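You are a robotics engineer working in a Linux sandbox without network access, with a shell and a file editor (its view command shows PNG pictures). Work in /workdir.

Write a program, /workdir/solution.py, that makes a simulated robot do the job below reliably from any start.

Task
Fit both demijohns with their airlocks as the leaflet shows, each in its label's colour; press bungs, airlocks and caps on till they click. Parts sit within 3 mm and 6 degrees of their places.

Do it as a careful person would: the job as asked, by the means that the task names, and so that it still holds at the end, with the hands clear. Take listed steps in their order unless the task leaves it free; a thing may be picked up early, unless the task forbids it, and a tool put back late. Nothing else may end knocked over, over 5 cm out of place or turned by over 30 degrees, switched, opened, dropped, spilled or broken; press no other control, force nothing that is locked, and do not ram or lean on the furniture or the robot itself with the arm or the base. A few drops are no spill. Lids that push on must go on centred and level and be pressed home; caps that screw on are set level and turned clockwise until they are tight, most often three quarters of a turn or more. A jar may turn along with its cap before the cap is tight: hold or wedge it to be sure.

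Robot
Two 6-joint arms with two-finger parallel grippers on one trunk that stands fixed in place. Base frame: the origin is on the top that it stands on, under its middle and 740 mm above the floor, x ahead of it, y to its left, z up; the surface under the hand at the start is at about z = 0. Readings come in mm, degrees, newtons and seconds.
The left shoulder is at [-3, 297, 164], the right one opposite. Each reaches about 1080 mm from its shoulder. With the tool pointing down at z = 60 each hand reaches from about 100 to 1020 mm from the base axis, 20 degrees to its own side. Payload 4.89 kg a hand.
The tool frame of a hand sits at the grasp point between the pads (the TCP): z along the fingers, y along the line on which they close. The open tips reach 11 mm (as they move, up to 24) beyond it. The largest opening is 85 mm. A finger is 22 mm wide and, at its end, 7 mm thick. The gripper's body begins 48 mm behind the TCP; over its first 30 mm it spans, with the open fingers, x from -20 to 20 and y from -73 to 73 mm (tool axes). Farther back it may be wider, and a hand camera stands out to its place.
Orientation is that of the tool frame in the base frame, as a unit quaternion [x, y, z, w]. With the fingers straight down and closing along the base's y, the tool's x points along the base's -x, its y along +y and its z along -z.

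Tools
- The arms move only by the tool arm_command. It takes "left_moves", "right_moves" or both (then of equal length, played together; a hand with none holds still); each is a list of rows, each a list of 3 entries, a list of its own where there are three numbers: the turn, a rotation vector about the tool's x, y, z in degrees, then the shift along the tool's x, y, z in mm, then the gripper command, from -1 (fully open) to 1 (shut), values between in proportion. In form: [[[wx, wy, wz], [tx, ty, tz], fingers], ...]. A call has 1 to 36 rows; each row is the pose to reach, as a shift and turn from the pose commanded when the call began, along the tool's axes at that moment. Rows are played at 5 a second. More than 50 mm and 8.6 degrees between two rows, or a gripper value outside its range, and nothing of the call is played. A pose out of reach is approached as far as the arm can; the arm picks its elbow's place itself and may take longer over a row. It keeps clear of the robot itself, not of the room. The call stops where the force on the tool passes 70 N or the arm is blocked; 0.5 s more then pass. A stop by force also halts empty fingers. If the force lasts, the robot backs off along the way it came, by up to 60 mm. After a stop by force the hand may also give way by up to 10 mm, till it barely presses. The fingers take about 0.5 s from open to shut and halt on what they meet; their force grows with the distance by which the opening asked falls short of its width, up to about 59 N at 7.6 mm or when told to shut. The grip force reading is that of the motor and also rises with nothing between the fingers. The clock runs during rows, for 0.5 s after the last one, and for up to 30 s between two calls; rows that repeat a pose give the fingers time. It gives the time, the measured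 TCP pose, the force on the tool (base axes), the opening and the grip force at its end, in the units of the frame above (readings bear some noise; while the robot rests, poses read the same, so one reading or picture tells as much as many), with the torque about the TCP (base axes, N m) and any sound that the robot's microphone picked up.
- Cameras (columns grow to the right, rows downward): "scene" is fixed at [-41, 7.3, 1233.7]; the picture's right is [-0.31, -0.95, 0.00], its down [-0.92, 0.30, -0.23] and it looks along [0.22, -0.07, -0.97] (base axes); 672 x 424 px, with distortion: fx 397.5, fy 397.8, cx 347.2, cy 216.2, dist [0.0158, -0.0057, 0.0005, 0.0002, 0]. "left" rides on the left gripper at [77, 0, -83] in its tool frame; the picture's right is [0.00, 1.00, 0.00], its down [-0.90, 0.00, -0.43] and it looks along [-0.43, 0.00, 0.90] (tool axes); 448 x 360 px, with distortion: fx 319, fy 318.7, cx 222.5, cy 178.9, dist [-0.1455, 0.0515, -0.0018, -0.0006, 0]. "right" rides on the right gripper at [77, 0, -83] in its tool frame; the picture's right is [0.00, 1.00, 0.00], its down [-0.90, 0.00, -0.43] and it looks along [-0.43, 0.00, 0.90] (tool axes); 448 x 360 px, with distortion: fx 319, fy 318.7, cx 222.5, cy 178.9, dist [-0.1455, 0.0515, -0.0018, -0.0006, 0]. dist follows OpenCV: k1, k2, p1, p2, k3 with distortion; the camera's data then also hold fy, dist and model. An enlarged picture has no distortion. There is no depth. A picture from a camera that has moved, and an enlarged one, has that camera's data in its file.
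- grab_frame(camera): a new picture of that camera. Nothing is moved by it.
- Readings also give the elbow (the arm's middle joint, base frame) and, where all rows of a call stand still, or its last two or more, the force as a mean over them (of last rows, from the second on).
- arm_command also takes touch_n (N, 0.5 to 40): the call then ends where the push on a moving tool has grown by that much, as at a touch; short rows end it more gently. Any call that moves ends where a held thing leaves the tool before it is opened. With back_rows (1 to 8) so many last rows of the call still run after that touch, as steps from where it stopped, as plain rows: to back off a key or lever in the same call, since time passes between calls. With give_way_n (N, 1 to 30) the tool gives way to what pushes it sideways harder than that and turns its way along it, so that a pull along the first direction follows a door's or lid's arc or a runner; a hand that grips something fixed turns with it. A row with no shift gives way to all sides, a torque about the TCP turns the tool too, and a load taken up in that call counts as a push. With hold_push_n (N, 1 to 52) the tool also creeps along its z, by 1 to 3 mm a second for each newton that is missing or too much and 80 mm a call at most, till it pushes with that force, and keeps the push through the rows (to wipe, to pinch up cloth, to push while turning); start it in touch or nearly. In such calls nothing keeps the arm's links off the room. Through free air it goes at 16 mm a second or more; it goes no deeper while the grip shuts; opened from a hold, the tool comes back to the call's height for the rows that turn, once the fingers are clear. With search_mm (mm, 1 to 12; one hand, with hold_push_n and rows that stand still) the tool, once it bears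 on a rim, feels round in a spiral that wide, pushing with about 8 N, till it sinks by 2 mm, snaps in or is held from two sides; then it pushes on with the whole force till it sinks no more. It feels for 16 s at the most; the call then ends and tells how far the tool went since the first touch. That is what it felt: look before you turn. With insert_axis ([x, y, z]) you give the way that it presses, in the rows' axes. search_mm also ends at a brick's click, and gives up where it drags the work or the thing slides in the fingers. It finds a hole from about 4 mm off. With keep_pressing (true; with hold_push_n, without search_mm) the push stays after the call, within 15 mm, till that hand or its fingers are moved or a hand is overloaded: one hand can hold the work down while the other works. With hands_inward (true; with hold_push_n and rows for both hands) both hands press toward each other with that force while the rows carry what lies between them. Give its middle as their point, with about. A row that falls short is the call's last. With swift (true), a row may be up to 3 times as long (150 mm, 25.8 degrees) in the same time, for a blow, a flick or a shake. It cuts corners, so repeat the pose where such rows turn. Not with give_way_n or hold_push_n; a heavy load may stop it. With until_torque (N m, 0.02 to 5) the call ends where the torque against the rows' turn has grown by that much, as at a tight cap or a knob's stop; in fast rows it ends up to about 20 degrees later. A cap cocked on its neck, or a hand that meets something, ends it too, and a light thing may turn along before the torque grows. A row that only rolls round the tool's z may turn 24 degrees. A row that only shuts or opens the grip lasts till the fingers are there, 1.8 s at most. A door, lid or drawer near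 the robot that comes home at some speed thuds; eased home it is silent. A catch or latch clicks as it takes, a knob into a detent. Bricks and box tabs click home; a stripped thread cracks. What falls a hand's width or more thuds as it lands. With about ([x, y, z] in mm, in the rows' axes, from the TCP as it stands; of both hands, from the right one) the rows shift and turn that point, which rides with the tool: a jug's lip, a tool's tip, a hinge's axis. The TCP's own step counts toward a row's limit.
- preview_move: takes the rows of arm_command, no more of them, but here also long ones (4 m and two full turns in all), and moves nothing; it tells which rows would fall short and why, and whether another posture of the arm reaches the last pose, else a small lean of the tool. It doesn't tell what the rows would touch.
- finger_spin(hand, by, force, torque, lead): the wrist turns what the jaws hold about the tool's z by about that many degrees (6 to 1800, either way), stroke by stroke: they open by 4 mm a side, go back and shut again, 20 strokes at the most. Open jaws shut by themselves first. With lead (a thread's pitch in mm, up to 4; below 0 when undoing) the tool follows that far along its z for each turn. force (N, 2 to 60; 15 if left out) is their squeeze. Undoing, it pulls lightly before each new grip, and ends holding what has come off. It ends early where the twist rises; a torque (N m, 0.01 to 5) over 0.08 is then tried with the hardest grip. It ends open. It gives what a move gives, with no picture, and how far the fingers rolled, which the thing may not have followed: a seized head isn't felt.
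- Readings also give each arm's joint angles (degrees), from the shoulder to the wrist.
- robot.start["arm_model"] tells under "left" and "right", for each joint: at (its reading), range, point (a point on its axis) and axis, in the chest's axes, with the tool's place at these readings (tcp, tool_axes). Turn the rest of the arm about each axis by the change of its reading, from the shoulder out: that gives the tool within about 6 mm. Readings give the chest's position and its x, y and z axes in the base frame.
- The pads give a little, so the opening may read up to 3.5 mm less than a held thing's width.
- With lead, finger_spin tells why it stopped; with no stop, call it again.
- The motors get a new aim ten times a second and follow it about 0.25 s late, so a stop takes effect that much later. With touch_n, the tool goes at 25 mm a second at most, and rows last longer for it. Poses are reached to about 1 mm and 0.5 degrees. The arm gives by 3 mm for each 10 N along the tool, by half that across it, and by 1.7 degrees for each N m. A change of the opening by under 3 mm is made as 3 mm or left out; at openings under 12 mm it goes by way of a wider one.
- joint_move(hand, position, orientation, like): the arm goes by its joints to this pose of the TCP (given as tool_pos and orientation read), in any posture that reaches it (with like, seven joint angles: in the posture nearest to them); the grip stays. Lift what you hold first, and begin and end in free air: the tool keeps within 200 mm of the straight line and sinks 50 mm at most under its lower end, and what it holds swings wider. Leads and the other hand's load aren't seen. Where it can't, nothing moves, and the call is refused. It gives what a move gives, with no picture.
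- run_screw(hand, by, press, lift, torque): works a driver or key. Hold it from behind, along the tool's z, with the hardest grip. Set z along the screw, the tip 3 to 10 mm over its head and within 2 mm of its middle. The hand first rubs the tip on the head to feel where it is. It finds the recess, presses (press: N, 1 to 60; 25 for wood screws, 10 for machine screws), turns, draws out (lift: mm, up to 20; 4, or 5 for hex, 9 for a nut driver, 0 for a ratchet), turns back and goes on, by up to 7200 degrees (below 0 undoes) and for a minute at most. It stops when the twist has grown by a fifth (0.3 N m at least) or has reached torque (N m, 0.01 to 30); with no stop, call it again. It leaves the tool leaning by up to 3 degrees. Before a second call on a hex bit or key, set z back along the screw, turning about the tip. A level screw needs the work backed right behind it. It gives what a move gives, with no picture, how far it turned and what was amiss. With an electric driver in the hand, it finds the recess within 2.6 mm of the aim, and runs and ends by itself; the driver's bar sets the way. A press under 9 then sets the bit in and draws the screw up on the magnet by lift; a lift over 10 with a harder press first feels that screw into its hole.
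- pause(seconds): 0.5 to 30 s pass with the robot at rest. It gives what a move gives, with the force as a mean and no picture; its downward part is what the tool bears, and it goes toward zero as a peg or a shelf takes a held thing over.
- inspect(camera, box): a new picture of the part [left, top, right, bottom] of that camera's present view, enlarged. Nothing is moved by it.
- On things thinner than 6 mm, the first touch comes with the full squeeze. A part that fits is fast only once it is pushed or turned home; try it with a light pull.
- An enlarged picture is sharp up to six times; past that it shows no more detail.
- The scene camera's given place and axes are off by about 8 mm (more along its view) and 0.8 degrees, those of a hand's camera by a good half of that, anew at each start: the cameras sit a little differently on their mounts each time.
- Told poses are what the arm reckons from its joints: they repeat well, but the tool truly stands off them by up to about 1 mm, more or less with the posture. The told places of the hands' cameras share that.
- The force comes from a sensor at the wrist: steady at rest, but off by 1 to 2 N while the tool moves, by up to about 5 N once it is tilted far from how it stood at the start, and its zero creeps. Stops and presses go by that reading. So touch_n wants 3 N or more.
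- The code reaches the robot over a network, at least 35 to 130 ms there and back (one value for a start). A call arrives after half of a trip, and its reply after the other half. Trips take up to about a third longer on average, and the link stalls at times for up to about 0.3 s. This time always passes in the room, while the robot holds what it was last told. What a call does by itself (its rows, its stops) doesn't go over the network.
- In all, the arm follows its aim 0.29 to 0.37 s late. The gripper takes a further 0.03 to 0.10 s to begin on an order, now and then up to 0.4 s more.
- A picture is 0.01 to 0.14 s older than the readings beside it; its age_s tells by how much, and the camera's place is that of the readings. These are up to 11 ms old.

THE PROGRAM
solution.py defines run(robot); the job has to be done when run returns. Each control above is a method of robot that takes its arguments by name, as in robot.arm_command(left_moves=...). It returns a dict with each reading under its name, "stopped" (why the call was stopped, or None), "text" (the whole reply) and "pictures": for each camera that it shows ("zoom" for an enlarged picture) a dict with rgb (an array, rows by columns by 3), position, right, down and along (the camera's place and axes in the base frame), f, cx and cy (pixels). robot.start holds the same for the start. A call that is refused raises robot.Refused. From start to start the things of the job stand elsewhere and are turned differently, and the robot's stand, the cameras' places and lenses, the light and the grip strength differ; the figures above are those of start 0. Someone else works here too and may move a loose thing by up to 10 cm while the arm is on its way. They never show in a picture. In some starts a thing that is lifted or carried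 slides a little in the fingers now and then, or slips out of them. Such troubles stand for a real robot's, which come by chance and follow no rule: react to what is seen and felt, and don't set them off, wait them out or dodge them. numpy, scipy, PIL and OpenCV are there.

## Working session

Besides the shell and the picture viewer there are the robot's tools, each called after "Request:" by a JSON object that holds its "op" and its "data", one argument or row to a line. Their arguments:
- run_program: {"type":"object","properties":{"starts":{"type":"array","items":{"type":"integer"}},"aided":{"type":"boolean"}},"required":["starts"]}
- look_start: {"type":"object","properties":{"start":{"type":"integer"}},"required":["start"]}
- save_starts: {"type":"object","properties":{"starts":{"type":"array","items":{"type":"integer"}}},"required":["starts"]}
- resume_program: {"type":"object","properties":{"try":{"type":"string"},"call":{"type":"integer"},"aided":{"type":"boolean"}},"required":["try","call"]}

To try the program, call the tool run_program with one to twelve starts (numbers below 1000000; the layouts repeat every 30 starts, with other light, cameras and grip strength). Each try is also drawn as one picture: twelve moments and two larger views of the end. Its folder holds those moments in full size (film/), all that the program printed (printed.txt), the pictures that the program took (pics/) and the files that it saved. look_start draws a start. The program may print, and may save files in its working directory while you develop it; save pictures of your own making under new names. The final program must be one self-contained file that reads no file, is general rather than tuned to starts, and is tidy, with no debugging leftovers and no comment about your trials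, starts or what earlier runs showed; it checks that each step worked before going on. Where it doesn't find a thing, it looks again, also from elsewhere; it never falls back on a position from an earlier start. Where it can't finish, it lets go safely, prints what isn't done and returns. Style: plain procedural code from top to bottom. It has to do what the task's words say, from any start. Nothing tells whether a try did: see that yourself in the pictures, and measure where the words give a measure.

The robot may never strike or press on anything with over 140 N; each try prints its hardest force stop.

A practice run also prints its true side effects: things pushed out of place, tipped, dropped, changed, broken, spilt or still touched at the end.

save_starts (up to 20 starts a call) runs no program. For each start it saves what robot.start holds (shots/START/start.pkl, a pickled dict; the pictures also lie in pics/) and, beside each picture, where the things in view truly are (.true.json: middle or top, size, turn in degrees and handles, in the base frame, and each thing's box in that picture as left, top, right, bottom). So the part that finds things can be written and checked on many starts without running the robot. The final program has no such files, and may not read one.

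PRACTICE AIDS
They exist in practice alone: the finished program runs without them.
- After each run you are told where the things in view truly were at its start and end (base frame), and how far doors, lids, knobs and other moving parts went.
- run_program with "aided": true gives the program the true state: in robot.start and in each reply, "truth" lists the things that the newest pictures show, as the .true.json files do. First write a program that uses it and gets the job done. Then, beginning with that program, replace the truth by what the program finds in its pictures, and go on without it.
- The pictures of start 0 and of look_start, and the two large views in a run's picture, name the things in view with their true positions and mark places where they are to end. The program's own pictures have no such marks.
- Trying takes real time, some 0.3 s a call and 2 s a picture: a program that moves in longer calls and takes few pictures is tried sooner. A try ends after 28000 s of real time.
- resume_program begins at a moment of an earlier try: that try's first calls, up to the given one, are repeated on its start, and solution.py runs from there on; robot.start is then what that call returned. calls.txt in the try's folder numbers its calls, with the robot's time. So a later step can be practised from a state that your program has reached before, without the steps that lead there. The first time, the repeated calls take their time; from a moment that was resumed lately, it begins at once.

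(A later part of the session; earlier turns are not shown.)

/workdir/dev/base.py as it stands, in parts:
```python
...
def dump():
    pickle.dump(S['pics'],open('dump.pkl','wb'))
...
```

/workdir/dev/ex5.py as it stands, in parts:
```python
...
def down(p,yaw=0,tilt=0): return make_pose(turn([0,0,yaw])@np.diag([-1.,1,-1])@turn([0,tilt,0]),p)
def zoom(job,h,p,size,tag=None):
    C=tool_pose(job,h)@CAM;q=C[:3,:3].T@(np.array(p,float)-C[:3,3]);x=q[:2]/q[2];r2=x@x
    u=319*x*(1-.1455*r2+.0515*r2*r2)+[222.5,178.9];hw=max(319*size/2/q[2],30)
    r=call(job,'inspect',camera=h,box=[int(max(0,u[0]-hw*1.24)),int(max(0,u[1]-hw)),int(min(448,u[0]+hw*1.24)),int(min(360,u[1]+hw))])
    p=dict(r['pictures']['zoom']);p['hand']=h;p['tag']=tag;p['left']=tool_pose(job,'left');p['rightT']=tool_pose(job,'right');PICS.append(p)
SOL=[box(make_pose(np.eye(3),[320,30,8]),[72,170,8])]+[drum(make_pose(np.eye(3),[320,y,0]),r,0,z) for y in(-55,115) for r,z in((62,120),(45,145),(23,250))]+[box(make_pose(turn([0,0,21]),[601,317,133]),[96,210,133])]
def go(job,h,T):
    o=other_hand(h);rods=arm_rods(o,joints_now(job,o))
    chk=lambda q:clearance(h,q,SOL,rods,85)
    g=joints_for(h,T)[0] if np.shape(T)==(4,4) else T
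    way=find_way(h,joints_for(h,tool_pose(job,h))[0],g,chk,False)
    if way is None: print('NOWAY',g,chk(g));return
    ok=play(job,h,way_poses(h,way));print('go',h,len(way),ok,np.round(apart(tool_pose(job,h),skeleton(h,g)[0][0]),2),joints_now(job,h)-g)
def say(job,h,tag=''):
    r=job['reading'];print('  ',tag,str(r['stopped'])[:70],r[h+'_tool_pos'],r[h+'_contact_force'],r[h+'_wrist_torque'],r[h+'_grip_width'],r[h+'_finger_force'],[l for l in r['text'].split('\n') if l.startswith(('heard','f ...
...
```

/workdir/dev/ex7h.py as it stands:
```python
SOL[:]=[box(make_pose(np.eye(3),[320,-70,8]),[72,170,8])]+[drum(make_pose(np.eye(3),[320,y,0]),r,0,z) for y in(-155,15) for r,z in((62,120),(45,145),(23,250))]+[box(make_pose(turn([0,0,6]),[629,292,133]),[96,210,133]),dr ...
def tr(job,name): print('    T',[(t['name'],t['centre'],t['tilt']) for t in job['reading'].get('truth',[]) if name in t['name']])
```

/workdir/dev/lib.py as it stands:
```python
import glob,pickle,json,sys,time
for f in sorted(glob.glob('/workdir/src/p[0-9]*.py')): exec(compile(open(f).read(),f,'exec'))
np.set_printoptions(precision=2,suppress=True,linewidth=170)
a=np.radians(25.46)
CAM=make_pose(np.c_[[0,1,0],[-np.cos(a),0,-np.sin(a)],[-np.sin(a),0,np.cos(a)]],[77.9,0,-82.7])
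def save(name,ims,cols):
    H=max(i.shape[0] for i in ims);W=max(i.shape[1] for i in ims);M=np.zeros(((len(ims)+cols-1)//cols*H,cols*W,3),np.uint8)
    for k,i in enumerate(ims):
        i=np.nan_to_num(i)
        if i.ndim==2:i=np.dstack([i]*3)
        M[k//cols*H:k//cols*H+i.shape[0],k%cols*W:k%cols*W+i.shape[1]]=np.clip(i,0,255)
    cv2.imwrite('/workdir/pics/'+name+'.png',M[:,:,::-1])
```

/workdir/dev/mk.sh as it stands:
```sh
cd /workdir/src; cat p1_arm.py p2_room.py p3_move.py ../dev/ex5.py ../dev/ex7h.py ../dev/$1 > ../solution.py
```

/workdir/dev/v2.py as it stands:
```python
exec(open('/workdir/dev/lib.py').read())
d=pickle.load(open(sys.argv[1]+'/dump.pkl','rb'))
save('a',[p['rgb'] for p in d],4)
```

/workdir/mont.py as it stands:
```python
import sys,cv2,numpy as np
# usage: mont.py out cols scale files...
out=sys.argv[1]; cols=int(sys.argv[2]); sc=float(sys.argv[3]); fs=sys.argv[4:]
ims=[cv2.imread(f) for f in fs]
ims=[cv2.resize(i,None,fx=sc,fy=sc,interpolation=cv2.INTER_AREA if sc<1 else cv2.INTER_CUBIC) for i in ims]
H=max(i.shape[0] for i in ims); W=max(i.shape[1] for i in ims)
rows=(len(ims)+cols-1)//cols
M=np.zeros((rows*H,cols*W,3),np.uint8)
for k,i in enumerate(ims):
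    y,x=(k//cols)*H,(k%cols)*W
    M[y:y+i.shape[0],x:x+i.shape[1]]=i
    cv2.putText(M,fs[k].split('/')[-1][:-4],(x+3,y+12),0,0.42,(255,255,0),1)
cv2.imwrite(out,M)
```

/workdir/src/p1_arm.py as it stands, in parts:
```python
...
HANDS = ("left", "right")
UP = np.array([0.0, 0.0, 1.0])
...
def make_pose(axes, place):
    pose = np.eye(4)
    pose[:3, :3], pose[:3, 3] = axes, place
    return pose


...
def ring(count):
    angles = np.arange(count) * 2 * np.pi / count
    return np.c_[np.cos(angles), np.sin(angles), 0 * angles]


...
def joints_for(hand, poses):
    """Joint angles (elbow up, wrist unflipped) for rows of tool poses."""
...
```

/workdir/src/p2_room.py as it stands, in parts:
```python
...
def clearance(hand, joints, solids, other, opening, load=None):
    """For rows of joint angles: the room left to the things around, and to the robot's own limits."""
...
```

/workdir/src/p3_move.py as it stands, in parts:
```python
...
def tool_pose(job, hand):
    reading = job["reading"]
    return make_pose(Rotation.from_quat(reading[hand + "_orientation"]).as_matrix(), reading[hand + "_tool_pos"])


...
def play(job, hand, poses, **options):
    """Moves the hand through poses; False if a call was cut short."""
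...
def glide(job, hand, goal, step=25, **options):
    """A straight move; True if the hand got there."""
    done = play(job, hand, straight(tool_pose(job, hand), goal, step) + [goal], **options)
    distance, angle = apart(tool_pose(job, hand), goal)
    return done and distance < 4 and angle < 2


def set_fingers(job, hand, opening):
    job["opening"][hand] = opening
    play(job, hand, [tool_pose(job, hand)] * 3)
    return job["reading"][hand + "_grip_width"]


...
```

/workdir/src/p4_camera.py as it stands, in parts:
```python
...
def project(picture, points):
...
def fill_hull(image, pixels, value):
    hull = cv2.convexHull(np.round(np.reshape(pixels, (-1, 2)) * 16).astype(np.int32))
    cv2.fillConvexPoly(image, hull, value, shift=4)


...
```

Request:
{"op": "resume_program", "data": {
  "try": "013_start52",
  "call": 59,
  "aided": true
}}

```text
start 52: the program ran to its end; ended at 158 s after 32 calls; force stops 0; side effects: none; picture: runs/019_start52/film.png
truly, at the start (base frame, mm): bubble cup middle [191.0, -6.0, 18.0], turned -34.0 degrees; bubble cup middle [212.0, 373.0, 18.0], turned -137.0 degrees; red bung middle [444.0, 135.0, 15.0], turned -52.0 degrees; red airlock middle [505.0, -280.0, 18.0], turned -53.0 degrees; red airlock cap middle [295.0, -494.0, 6.0], turned -67.0 degrees; green bung middle [192.0, 64.0, 15.0], turned 39.0 degrees; green airlock middle [442.0, -197.0, 39.0], turned -34.0 degrees; green airlock cap middle [223.0, -113.0, 6.0], turned -5.0 degrees; airlock leaflet middle [629.0, 292.0, 133.0], turned -84.0 degrees
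truly, at the end (base frame, mm): bubble cup middle [322.0, -156.0, 241.0], turned -35.0 degrees; bubble cup middle [212.0, 373.0, 18.0], turned -137.0 degrees; red bung middle [444.0, 135.0, 15.0], turned -52.0 degrees; red airlock middle [505.0, -280.0, 18.0], turned -53.0 degrees; red airlock cap middle [295.0, -494.0, 6.0], turned -67.0 degrees; green bung middle [320.0, -155.0, 197.0], turned 42.0 degrees; green airlock middle [320.0, -155.0, 229.0], turned -34.0 degrees; green airlock cap middle [223.0, -113.0, 6.0], turned -5.0 degrees; airlock block middle [310.0, -330.0, 14.0], turned -90.0 degrees; bung block middle [310.0, 190.0, 10.0], turned -90.0 degrees
   touch stopped in row 9 (right hand): the force on the tool changed by as muc [319.8, -156.8, 282.6] [1.0, -0.4, 0.6] [0.06, 0.13, -0.01] 0.0 38.7 []
    T [('bubble cup', [319.0, -159.0, 241.0], 0), ('bubble cup', [212.0, 373.0, 18.0], 0)]
   drag None [320.6, -153.8, 282.4] [-0.2, -3.7, 9.5] [-0.06, 0.13, -0.02] 0.0 38.4 []
    T [('bubble cup', [320.0, -156.0, 241.0], 0), ('bubble cup', [212.0, 373.0, 18.0], 0)]
    T [('bubble cup', [320.0, -156.0, 241.0], 0), ('bubble cup', [212.0, 373.0, 18.0], 0)]
   touch stopped in row 9 (right hand): the force on the tool changed by as muc [319.8, -156.6, 282.4] [0.9, -0.4, -0.2] [0.04, 0.12, -0.01] 0.0 38.7 []
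    T [('bubble cup', [320.0, -156.0, 241.0], 0), ('bubble cup', [212.0, 373.0, 18.0], 0)]
   drag None [319.6, -153.7, 282.5] [0.9, -1.8, 4.9] [-0.05, 0.14, -0.01] 0.0 39.0 []
    T [('bubble cup', [320.0, -153.0, 241.0], 0), ('bubble cup', [212.0, 373.0, 18.0], 0)]
    T [('bubble cup', [320.0, -153.0, 241.0], 0), ('bubble cup', [212.0, 373.0, 18.0], 0)]
   touch stopped in row 10 (right hand): the force on the tool changed by as mu [319.7, -153.7, 282.6] [1.0, -0.4, -0.4] [0.05, 0.13, -0.01] 0.0 39.0 []
    T [('bubble cup', [320.0, -153.0, 241.0], 0), ('bubble cup', [212.0, 373.0, 18.0], 0)]
   drag None [319.9, -156.0, 282.7] [1.1, 1.1, 3.9] [0.2, 0.18, -0.01] 0.0 39.1 []
    T [('bubble cup', [320.0, -155.0, 241.0], 0), ('bubble cup', [212.0, 373.0, 18.0], 0)]
    T [('bubble cup', [320.0, -156.0, 241.0], 0), ('bubble cup', [212.0, 373.0, 18.0], 0)]
   touch stopped in row 10 (right hand): the force on the tool changed by as mu [318.7, -155.1, 282.7] [0.3, -0.8, 0.0] [0.11, 0.02, 0.0] 0.0 39.1 []
    T [('bubble cup', [320.0, -156.0, 241.0], 0), ('bubble cup', [212.0, 373.0, 18.0], 0)]
   drag None [320.6, -154.9, 282.6] [-0.5, -0.8, 1.8] [0.05, 0.09, -0.01] 0.0 38.8 []
    T [('bubble cup', [322.0, -155.0, 241.0], 0), ('bubble cup', [212.0, 373.0, 18.0], 0)]
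    T [('bubble cup', [322.0, -156.0, 241.0], 0), ('bubble cup', [212.0, 373.0, 18.0], 0)]
(np.float64(-8.96724828955303), 20, 0)
```

```bash
cd /workdir; cat runs/019_start52/printed.txt | sed "s/, ('bubble cup', \[212.*//" | cut -c1-200; python3 dev/v2.py runs/019_start52
```

```text
   touch stopped in row 9 (right hand): the force on the tool changed by as muc [319.8, -156.8, 282.6] [1.0, -0.4, 0.6] [0.06, 0.13, -0.01] 0.0 38.7 []
    T [('bubble cup', [319.0, -159.0, 241.0], 0)
   drag None [320.6, -153.8, 282.4] [-0.2, -3.7, 9.5] [-0.06, 0.13, -0.02] 0.0 38.4 []
    T [('bubble cup', [320.0, -156.0, 241.0], 0)
    T [('bubble cup', [320.0, -156.0, 241.0], 0)
   touch stopped in row 9 (right hand): the force on the tool changed by as muc [319.8, -156.6, 282.4] [0.9, -0.4, -0.2] [0.04, 0.12, -0.01] 0.0 38.7 []
    T [('bubble cup', [320.0, -156.0, 241.0], 0)
   drag None [319.6, -153.7, 282.5] [0.9, -1.8, 4.9] [-0.05, 0.14, -0.01] 0.0 39.0 []
    T [('bubble cup', [320.0, -153.0, 241.0], 0)
    T [('bubble cup', [320.0, -153.0, 241.0], 0)
   touch stopped in row 10 (right hand): the force on the tool changed by as mu [319.7, -153.7, 282.6] [1.0, -0.4, -0.4] [0.05, 0.13, -0.01] 0.0 39.0 []
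    T [('bubble cup', [320.0, -153.0, 241.0], 0)
   drag None [319.9, -156.0, 282.7] [1.1, 1.1, 3.9] [0.2, 0.18, -0.01] 0.0 39.1 []
    T [('bubble cup', [320.0, -155.0, 241.0], 0)
    T [('bubble cup', [320.0, -156.0, 241.0], 0)
   touch stopped in row 10 (right hand): the force on the tool changed by as mu [318.7, -155.1, 282.7] [0.3, -0.8, 0.0] [0.11, 0.02, 0.0] 0.0 39.1 []
    T [('bubble cup', [320.0, -156.0, 241.0], 0)
   drag None [320.6, -154.9, 282.6] [-0.5, -0.8, 1.8] [0.05, 0.09, -0.01] 0.0 38.8 []
    T [('bubble cup', [322.0, -155.0, 241.0], 0)
    T [('bubble cup', [322.0, -156.0, 241.0], 0)
(np.float64(-8.96724828955303), 20, 0)
```

```bash
cd /workdir; cat > dev/ex11.py <<'E'
def body(job):
    L,R=HANDS
    N=[320,-155]
    def side(name): zoom(job,L,N+[260],90,name);tr(job,name)
    job['opening'][R]=55;c=[223,-113]
    def G(p,Y,t): return down(p,Y,t)@make_pose(np.eye(3),[np.sign(t)*-5*S,0,-22.4-2])
    opts=[]
    for S in (1,-1):
      for Y in range(-90,90,10):
        for t in (-20,-12,12,20): opts.append((clearance(R,joints_for(R,[G(c+[z],Y,t) for z in (8,40,80,150)]),SOL,[],55)[0].min(),Y,t,S))
    print(sorted(opts)[-3:]);_,Y,t,S=max(opts)
    if _<0: return
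    glide(job,R,down(N+[360],0));go(job,R,G(c+[150],Y,t))
    glide(job,R,G(c+[40],Y,t),touch_n=8);glide(job,R,G(c+[3],Y,t),step=8,touch_n=8);say(job,R,'down')
    set_fingers(job,R,36);say(job,R,'grip');zoom(job,R,c+[6],120);tr(job,'cap')
    glide(job,R,G(c+[150],Y,t));say(job,R,'up');go(job,R,G(N+[340],0,t))
    glide(job,R,G(N+[285],0,t));side('green airlock cap');glide(job,R,G(N+[250],0,t),step=3,touch_n=5);say(job,R,'touch');side('green airlock cap')
    set_fingers(job,R,55);glide(job,R,G(N+[310],0,t));side('green airlock cap');glide(job,R,down(N+[320],0));set_fingers(job,R,20)
    glide(job,R,down(N+[250],0),step=3,touch_n=5);say(job,R,'touch')
    for f in (10,20,30,40):
        play(job,R,[tool_pose(job,R)]*6,hold_push_n=f);say(job,R,f)
    glide(job,R,down(N+[360],0));side('green airlock cap');side('cup')
E
sh dev/mk.sh ex11.py
```

```text
(no output)
```

Request:
{"op": "resume_program", "data": {
  "try": "013_start52",
  "call": 59,
  "aided": true
}}

```text
start 52: the program ran to its end; ended at 155 s after 25 calls; force stops 0; side effects: none; picture: runs/020_start52/film.png
truly, at the start (base frame, mm): bubble cup middle [191.0, -6.0, 18.0], turned -34.0 degrees; bubble cup middle [212.0, 373.0, 18.0], turned -137.0 degrees; red bung middle [444.0, 135.0, 15.0], turned -52.0 degrees; red airlock middle [505.0, -280.0, 18.0], turned -53.0 degrees; red airlock cap middle [295.0, -494.0, 6.0], turned -67.0 degrees; green bung middle [192.0, 64.0, 15.0], turned 39.0 degrees; green airlock middle [442.0, -197.0, 39.0], turned -34.0 degrees; green airlock cap middle [223.0, -113.0, 6.0], turned -5.0 degrees; airlock leaflet middle [629.0, 292.0, 133.0], turned -84.0 degrees
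truly, at the end (base frame, mm): bubble cup middle [319.0, -159.0, 241.0], turned -34.0 degrees; bubble cup middle [212.0, 373.0, 18.0], turned -137.0 degrees; red bung middle [444.0, 135.0, 15.0], turned -52.0 degrees; red airlock middle [505.0, -280.0, 18.0], turned -53.0 degrees; red airlock cap middle [295.0, -494.0, 6.0], turned -67.0 degrees; green bung middle [320.0, -155.0, 197.0], turned 42.0 degrees; green airlock middle [320.0, -155.0, 229.0], turned -34.0 degrees; green airlock cap middle [320.0, -155.0, 266.0], turned -4.0 degrees; airlock block middle [310.0, -330.0, 14.0], turned -90.0 degrees; bung block middle [310.0, 190.0, 10.0], turned -90.0 degrees
[(np.float64(8.306345305917912), 20, -12, 1), (np.float64(8.30634530591795), -20, -12, 1), (np.float64(9.751197958579013), 0, -20, -1)]
go right 3 True [1.26 0.38] [-0.04  0.03  0.16  0.57 -0.1  -0.08]
   down None [219.4, -113.0, 27.6] [0.9, -0.3, 0.1] [0.02, 0.14, 0.0] 54.7 0.1 []
   grip None [219.3, -113.0, 27.8] [0.5, -0.6, -0.3] [0.06, 0.06, 0.02] 41.3 28.1 []
    T [('red airlock cap', [295.0, -494.0, 6.0], 0), ('green airlock cap', [223.0, -113.0, 6.0], 0)]
   up None [219.0, -113.3, 174.1] [1.4, -0.1, -0.7] [0.0, 0.17, -0.03] 41.3 28.7 []
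go right 3 True [1.31 0.41] [-0.45 -0.36  0.18  0.02 -0.37 -0.18]
    T [('green airlock cap', [320.0, -155.0, 288.0], 1)]
   touch stopped in row 10 (right hand): the force on the tool changed by as mu [316.4, -154.9, 288.9] [1.0, -0.4, 0.9] [0.04, 0.13, 0.01] 41.3 28.5 []
    T [('green airlock cap', [320.0, -155.0, 267.0], 0)]
    T [('green airlock cap', [320.0, -155.0, 267.0], 0)]
   touch stopped in row 10 (right hand): the force on the tool changed by as mu [320.4, -155.3, 297.1] [0.4, 0.2, 0.5] [-0.03, 0.03, 0.0] 20.5 0.1 []
   10 None [320.6, -155.2, 296.8] [-0.6, -0.9, 9.8] [-0.03, 0.15, -0.01] 20.5 0.1 []
   20 None [320.4, -155.2, 295.9] [-3.0, -1.5, 20.2] [-0.17, 0.2, -0.01] 20.5 1.2 ['heard: snap']
   30 None [320.4, -155.1, 295.8] [-4.9, -2.1, 30.7] [-0.21, 0.23, -0.01] 20.8 2.2 []
   40 None [320.4, -154.8, 295.5] [-6.0, -2.6, 38.1] [-0.32, 0.38, -0.03] 17.9 3.5 []
    T [('green airlock cap', [320.0, -155.0, 266.0], 0)]
    T [('bubble cup', [319.0, -159.0, 241.0], 0), ('bubble cup', [212.0, 373.0, 18.0], 0)]
```

```bash
cd /workdir; python3 dev/v2.py runs/020_start52
```

```text
(no output)
```

View /workdir/pics/a.png

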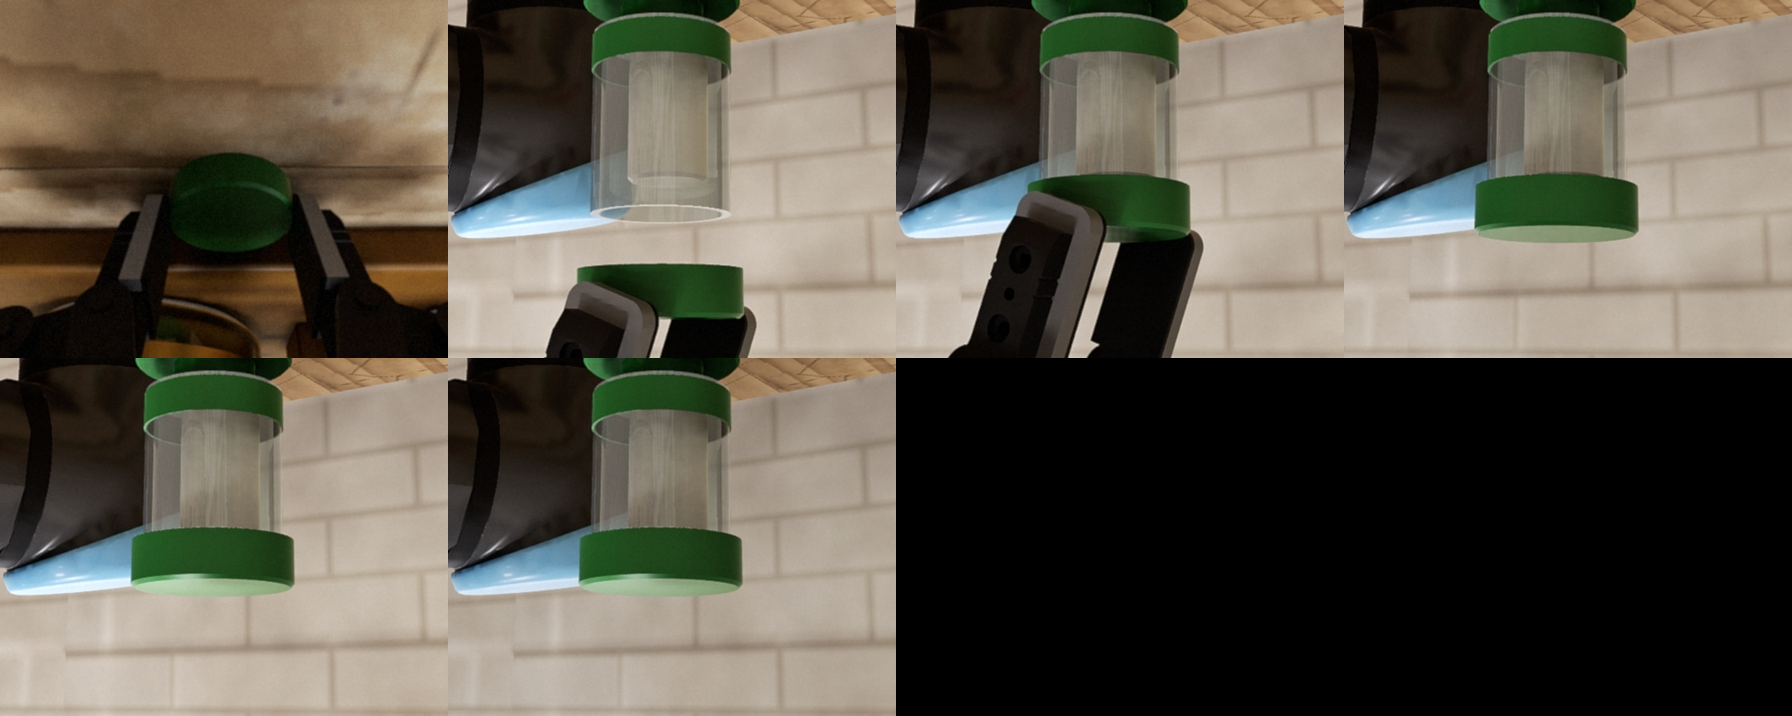

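```bash
cd /workdir; cat >> dev/lib.py <<'E'
def dumps(pat='01[12]_start*'):
    for f in sorted(glob.glob('/workdir/runs/'+pat+'/dump.pkl')):
        yield f.split('/')[-2],pickle.load(open(f,'rb'))
E
cat > dev/v3.py <<'E'
exec(open('/workdir/dev/lib.py').read())
ims=[]
for n,d in dumps():
    z=sorted(d['zoom'],key=lambda p:p['truth']['name'])
    ims+=[cv2.resize(p['rgb'][30:330,74:374],(150,150),interpolation=cv2.INTER_AREA) for p in z]+[np.zeros((150,150,3))]*(8-len(z))
    for h in (0,5):
        c=np.log(np.vstack([p['rgb'][:200].reshape(-1,3) for p in d['survey'][h:h+5]])+8.);print(n,np.median(c[:,0]-c[:,1]).round(2),np.median(c[:,1]-c[:,2]).round(2),np.exp(np.median(c[:,1])).round(),end=' | ')
    print()
save('a',ims[:64],8);save('b',ims[64:],8)
E
python3 dev/v3.py; python3 mont.py pics/c.png 2 0.8 pics/a.png pics/b.png
```

```text
011_start1 0.2 0.32 170.0 | 011_start1 0.22 0.34 150.0 | 
011_start15 0.25 0.37 131.0 | 011_start15 0.3 0.39 121.0 | 
011_start2 0.24 0.42 154.0 | 011_start2 0.25 0.45 138.0 | 
012_start30 0.25 0.31 134.0 | 012_start30 0.23 0.32 123.0 | 
012_start33 0.16 0.29 179.0 | 012_start33 0.23 0.31 193.0 | 
012_start34 0.2 0.34 124.0 | 012_start34 0.17 0.33 125.0 | 
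012_start35 0.16 0.38 149.0 | 012_start35 0.27 0.44 131.0 | 
012_start36 0.23 0.41 148.0 | 012_start36 0.21 0.4 167.0 | 
012_start37 0.22 0.36 149.0 | 012_start37 0.16 0.35 156.0 | 
012_start38 0.2 0.33 154.0 | 012_start38 0.16 0.34 118.0 | 
012_start39 0.26 0.4 123.0 | 012_start39 0.25 0.39 117.0 | 
012_start40 0.25 0.35 124.0 | 012_start40 0.35 0.41 101.0 | 
012_start41 0.22 0.38 145.0 | 012_start41 0.24 0.39 147.0 | 
012_start42 0.21 0.29 134.0 | 012_start42 0.29 0.33 150.0 | 
012_start52 0.19 0.26 140.0 | 012_start52 0.18 0.25 114.0 | 
```

View /workdir/pics/c.png

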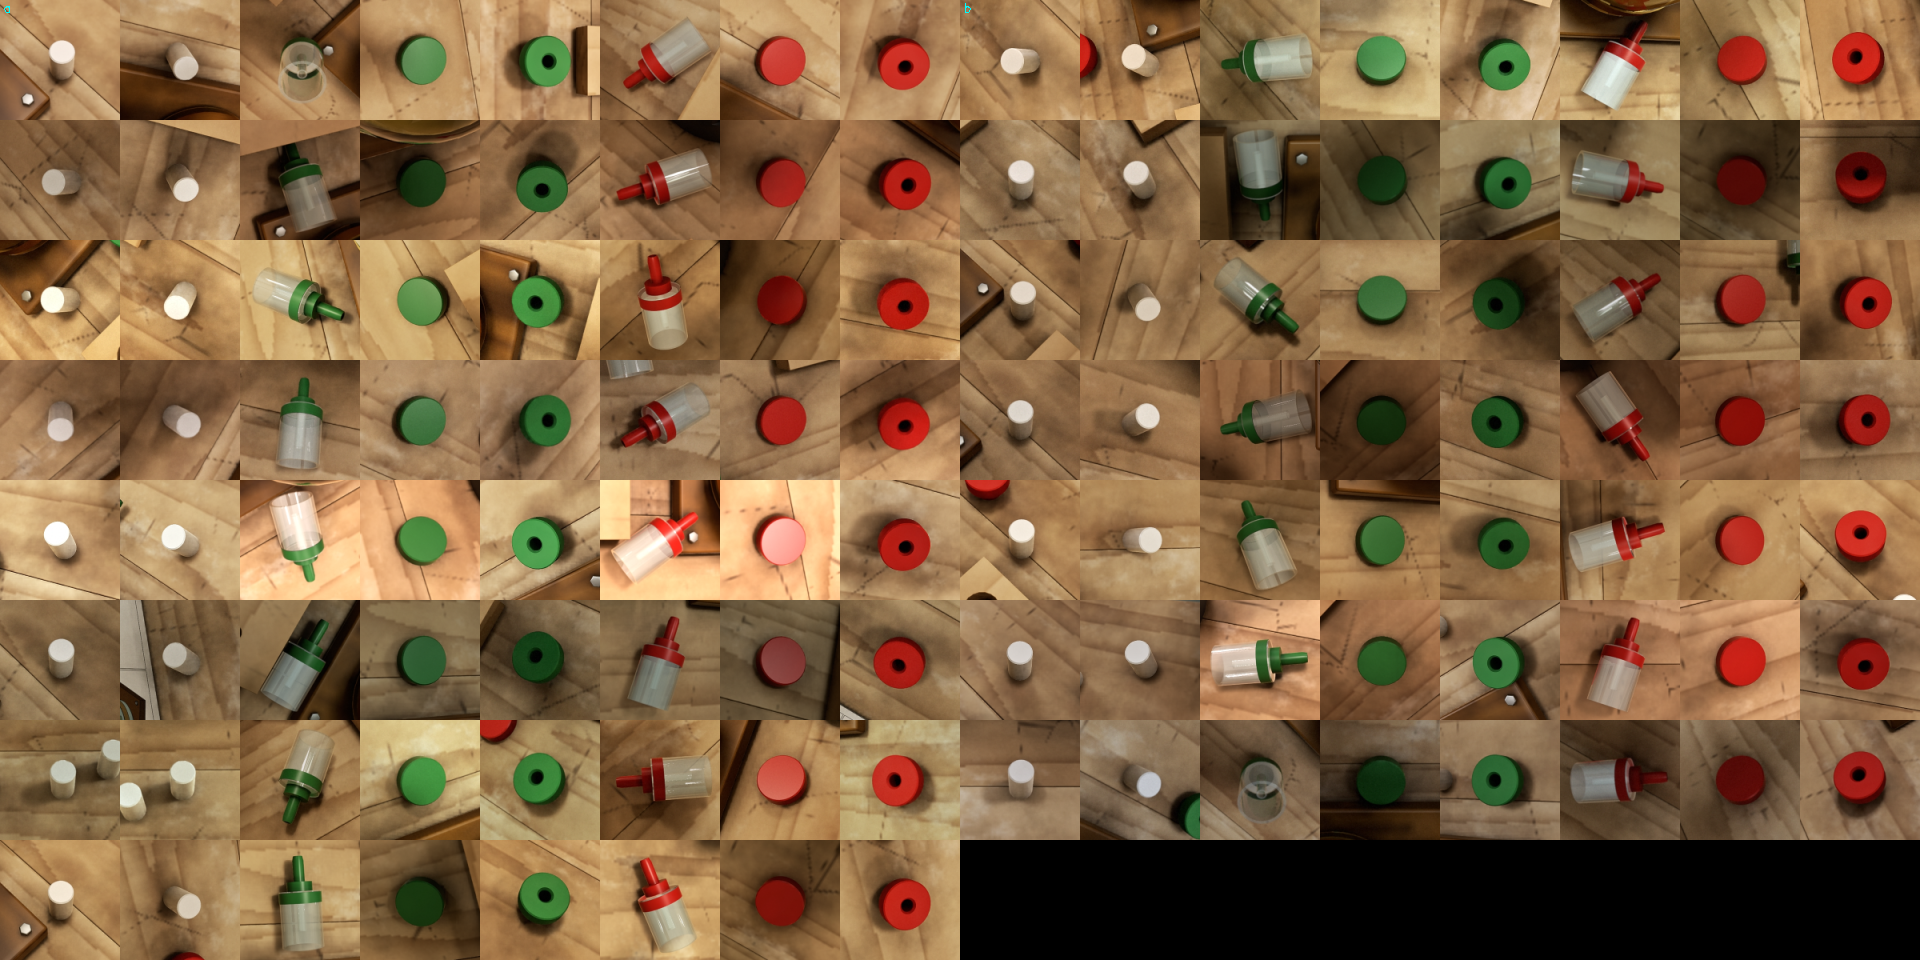

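```bash
cd /workdir; cat > dev/v4.py <<'E'
exec(open('/workdir/dev/lib.py').read())
def feats(rgb):
    l=np.log(cv2.GaussianBlur(rgb.astype(np.float32),(0,0),0.8)+8);return np.dstack([l[...,0]-l[...,1],l[...,1]-l[...,2],l[...,1]])
plot=np.full((700,1500,3),255,np.uint8);rng=np.random.default_rng(0)
def put(f,col,n,off=0):
    for a,b,_ in f[rng.integers(len(f),size=n)]: cv2.circle(plot,(int(600+a*420),int(400-b*420)),1,col,-1)
for n,d in dumps():
    wood={p['hand']:None for p in d['survey']}
    for h in wood: wood[h]=np.median(np.vstack([feats(p['rgb'])[:200].reshape(-1,3) for p in d['survey'] if p['hand']==h]),0)
    s=''
    for p in d['zoom']:
        t=p['truth'];f=feats(p['rgb'])-wood[p['hand']];s+=str(np.median(f.reshape(-1,3),0))
        if t['tilt'] or t['size'][2]>70: continue
        r,z0,z1={'bung':(21,16,30),'cap':(21,0,12),'cup':(10.5,0,36)}[t['name'].split()[-1]]
        m=np.zeros(f.shape[:2],np.uint8);c=np.array(t['centre'][:2]+[0])
        fill_hull(m,project(p,np.vstack([c+r*ring(30)+z*UP for z in(z0,z1)])),1)
        inside=cv2.erode(m,np.ones((11,11)))>0;out=cv2.dilate(m,np.ones((31,31)))==0
        put(f[out],(200,160,60),150);put(f[inside],{'r':(255,0,0),'g':(0,160,0),'b':(0,0,255)}[t['name'][0]],150)
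    print(n,s)
for v in np.arange(-1.4,2.2,0.2): cv2.line(plot,(int(600+v*420),0),(int(600+v*420),700),(0,0,0) if abs(v)<.01 else (200,200,200));cv2.line(plot,(0,int(400-v*420)),(1500,int(400-v*420)),(0,0,0) if abs(v)<.01 else (200,200,200))
save('a',[plot],1)
E
python3 dev/v4.py
```

```text
011_start1 [ 0.05  0.03 -0.15][ 0.05  0.03 -0.17][ 0.02  0.02 -0.03][ 0.05  0.02 -0.22][ 0.03  0.03 -0.17][ 0.   -0.01  0.05][ 0.11  0.09 -0.4 ][-0.    0.02  0.06]
011_start15 [ 0.04  0.03 -0.23][ 0.01 -0.01 -0.06][ 0.03  0.02 -0.13][ 0.05  0.01 -0.11][ 0.02 -0.   -0.19][ 0.03  0.01 -0.26][ 0.04  0.08 -0.44][ 0.04  0.02 -0.16]
011_start2 [ 0.02  0.03 -0.02][ 0.01  0.02 -0.  ][ 0.01 -0.01 -0.04][ 0.03  0.06 -0.17][ 0.09  0.06 -0.57][-0.06 -0.05  0.22][-0.06 -0.03  0.21][ 0.06  0.04 -0.19]
012_start30 [ 0.04  0.04 -0.19][ 0.07  0.06 -0.41][ 0.07  0.05 -0.19][-0.01 -0.01 -0.  ][-0.01 -0.01  0.01][0.01 0.01 0.03][ 0.03  0.04 -0.07][-0.01 -0.    0.12]
012_start33 [ 0.04  0.04 -0.06][ 0.01  0.02 -0.04][ 0.05  0.02 -0.15][ 0.01  0.02 -0.06][0.04 0.03 0.01][-0.    0.01  0.08][0.02 0.02 0.02][ 0.05  0.05 -0.09]
012_start34 [ 0.03  0.02 -0.18][ 0.01  0.01 -0.14][ 0.03  0.01 -0.06][ 0.01  0.03 -0.3 ][ 0.04  0.03 -0.14][ 0.03  0.02 -0.34][ 0.01  0.01 -0.16][ 0.05  0.05 -0.42]
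012_start35 [ 0.05  0.03 -0.26][ 0.05  0.03 -0.13][-0.02 -0.02  0.09][-0.    0.01 -0.03][-0.02  0.    0.12][ 0.06  0.03 -0.31][ 0.04  0.01 -0.08][ 0.01  0.02 -0.17]
012_start36 [ 0.04  0.02 -0.08][ 0.02 -0.   -0.15][ 0.01 -0.02 -0.03][ 0.04  0.04 -0.05][ 0.01  0.01 -0.02][ 0.1   0.09 -0.61][-0.01 -0.   -0.08][ 0.07  0.1  -0.61]
012_start37 [ 0.03  0.03 -0.06][ 0.06  0.06 -0.11][0.05 0.05 0.02][-0.02 -0.01  0.04][ 0.05  0.03 -0.06][ 0.05  0.04 -0.14][ 0.05  0.06 -0.28][-0.   -0.01  0.08]
012_start38 [ 0.02  0.01 -0.21][ 0.03  0.03 -0.17][ 0.06  0.05 -0.38][0.   0.01 0.09][ 0.09  0.11 -0.6 ][-0.    0.01  0.05][ 0.13  0.22 -0.7 ][ 0.04  0.07 -0.4 ]
012_start39 [ 0.03  0.01 -0.18][-0.   -0.01 -0.02][ 0.04  0.03 -0.12][ 0.03  0.06 -0.44][-0.   -0.01 -0.01][ 0.01  0.01 -0.01][-0.02 -0.01  0.13][ 0.02  0.01 -0.27]
012_start40 [ 0.03  0.02 -0.16][ 0.03  0.03 -0.03][-0.   -0.02 -0.05][ 0.03  0.03 -0.15][ 0.03  0.01 -0.19][ 0.02  0.01 -0.07][ 0.    0.01 -0.15][ 0.06  0.11 -0.61]
012_start41 [ 0.03  0.01 -0.06][ 0.04  0.02 -0.02][ 0.04  0.03 -0.19][0.01 0.01 0.01][ 0.04  0.02 -0.19][ 0.03  0.03 -0.08][ 0.06  0.05 -0.34][ 0.05  0.04 -0.18]
012_start42 [ 0.03  0.02 -0.13][ 0.04  0.03 -0.25][ 0.04  0.01 -0.15][ 0.02  0.02 -0.12][ 0.04  0.02 -0.24][ 0.01 -0.   -0.02][ 0.02 -0.   -0.02][ 0.06  0.07 -0.41]
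012_start52 [ 0.03  0.02 -0.18][ 0.03  0.01 -0.12][ 0.01  0.02 -0.18][-0.01 -0.    0.02][ 0.07  0.08 -0.45][ 0.04  0.03 -0.22][ 0.04  0.03 -0.21][ 0.06  0.09 -0.71]
```

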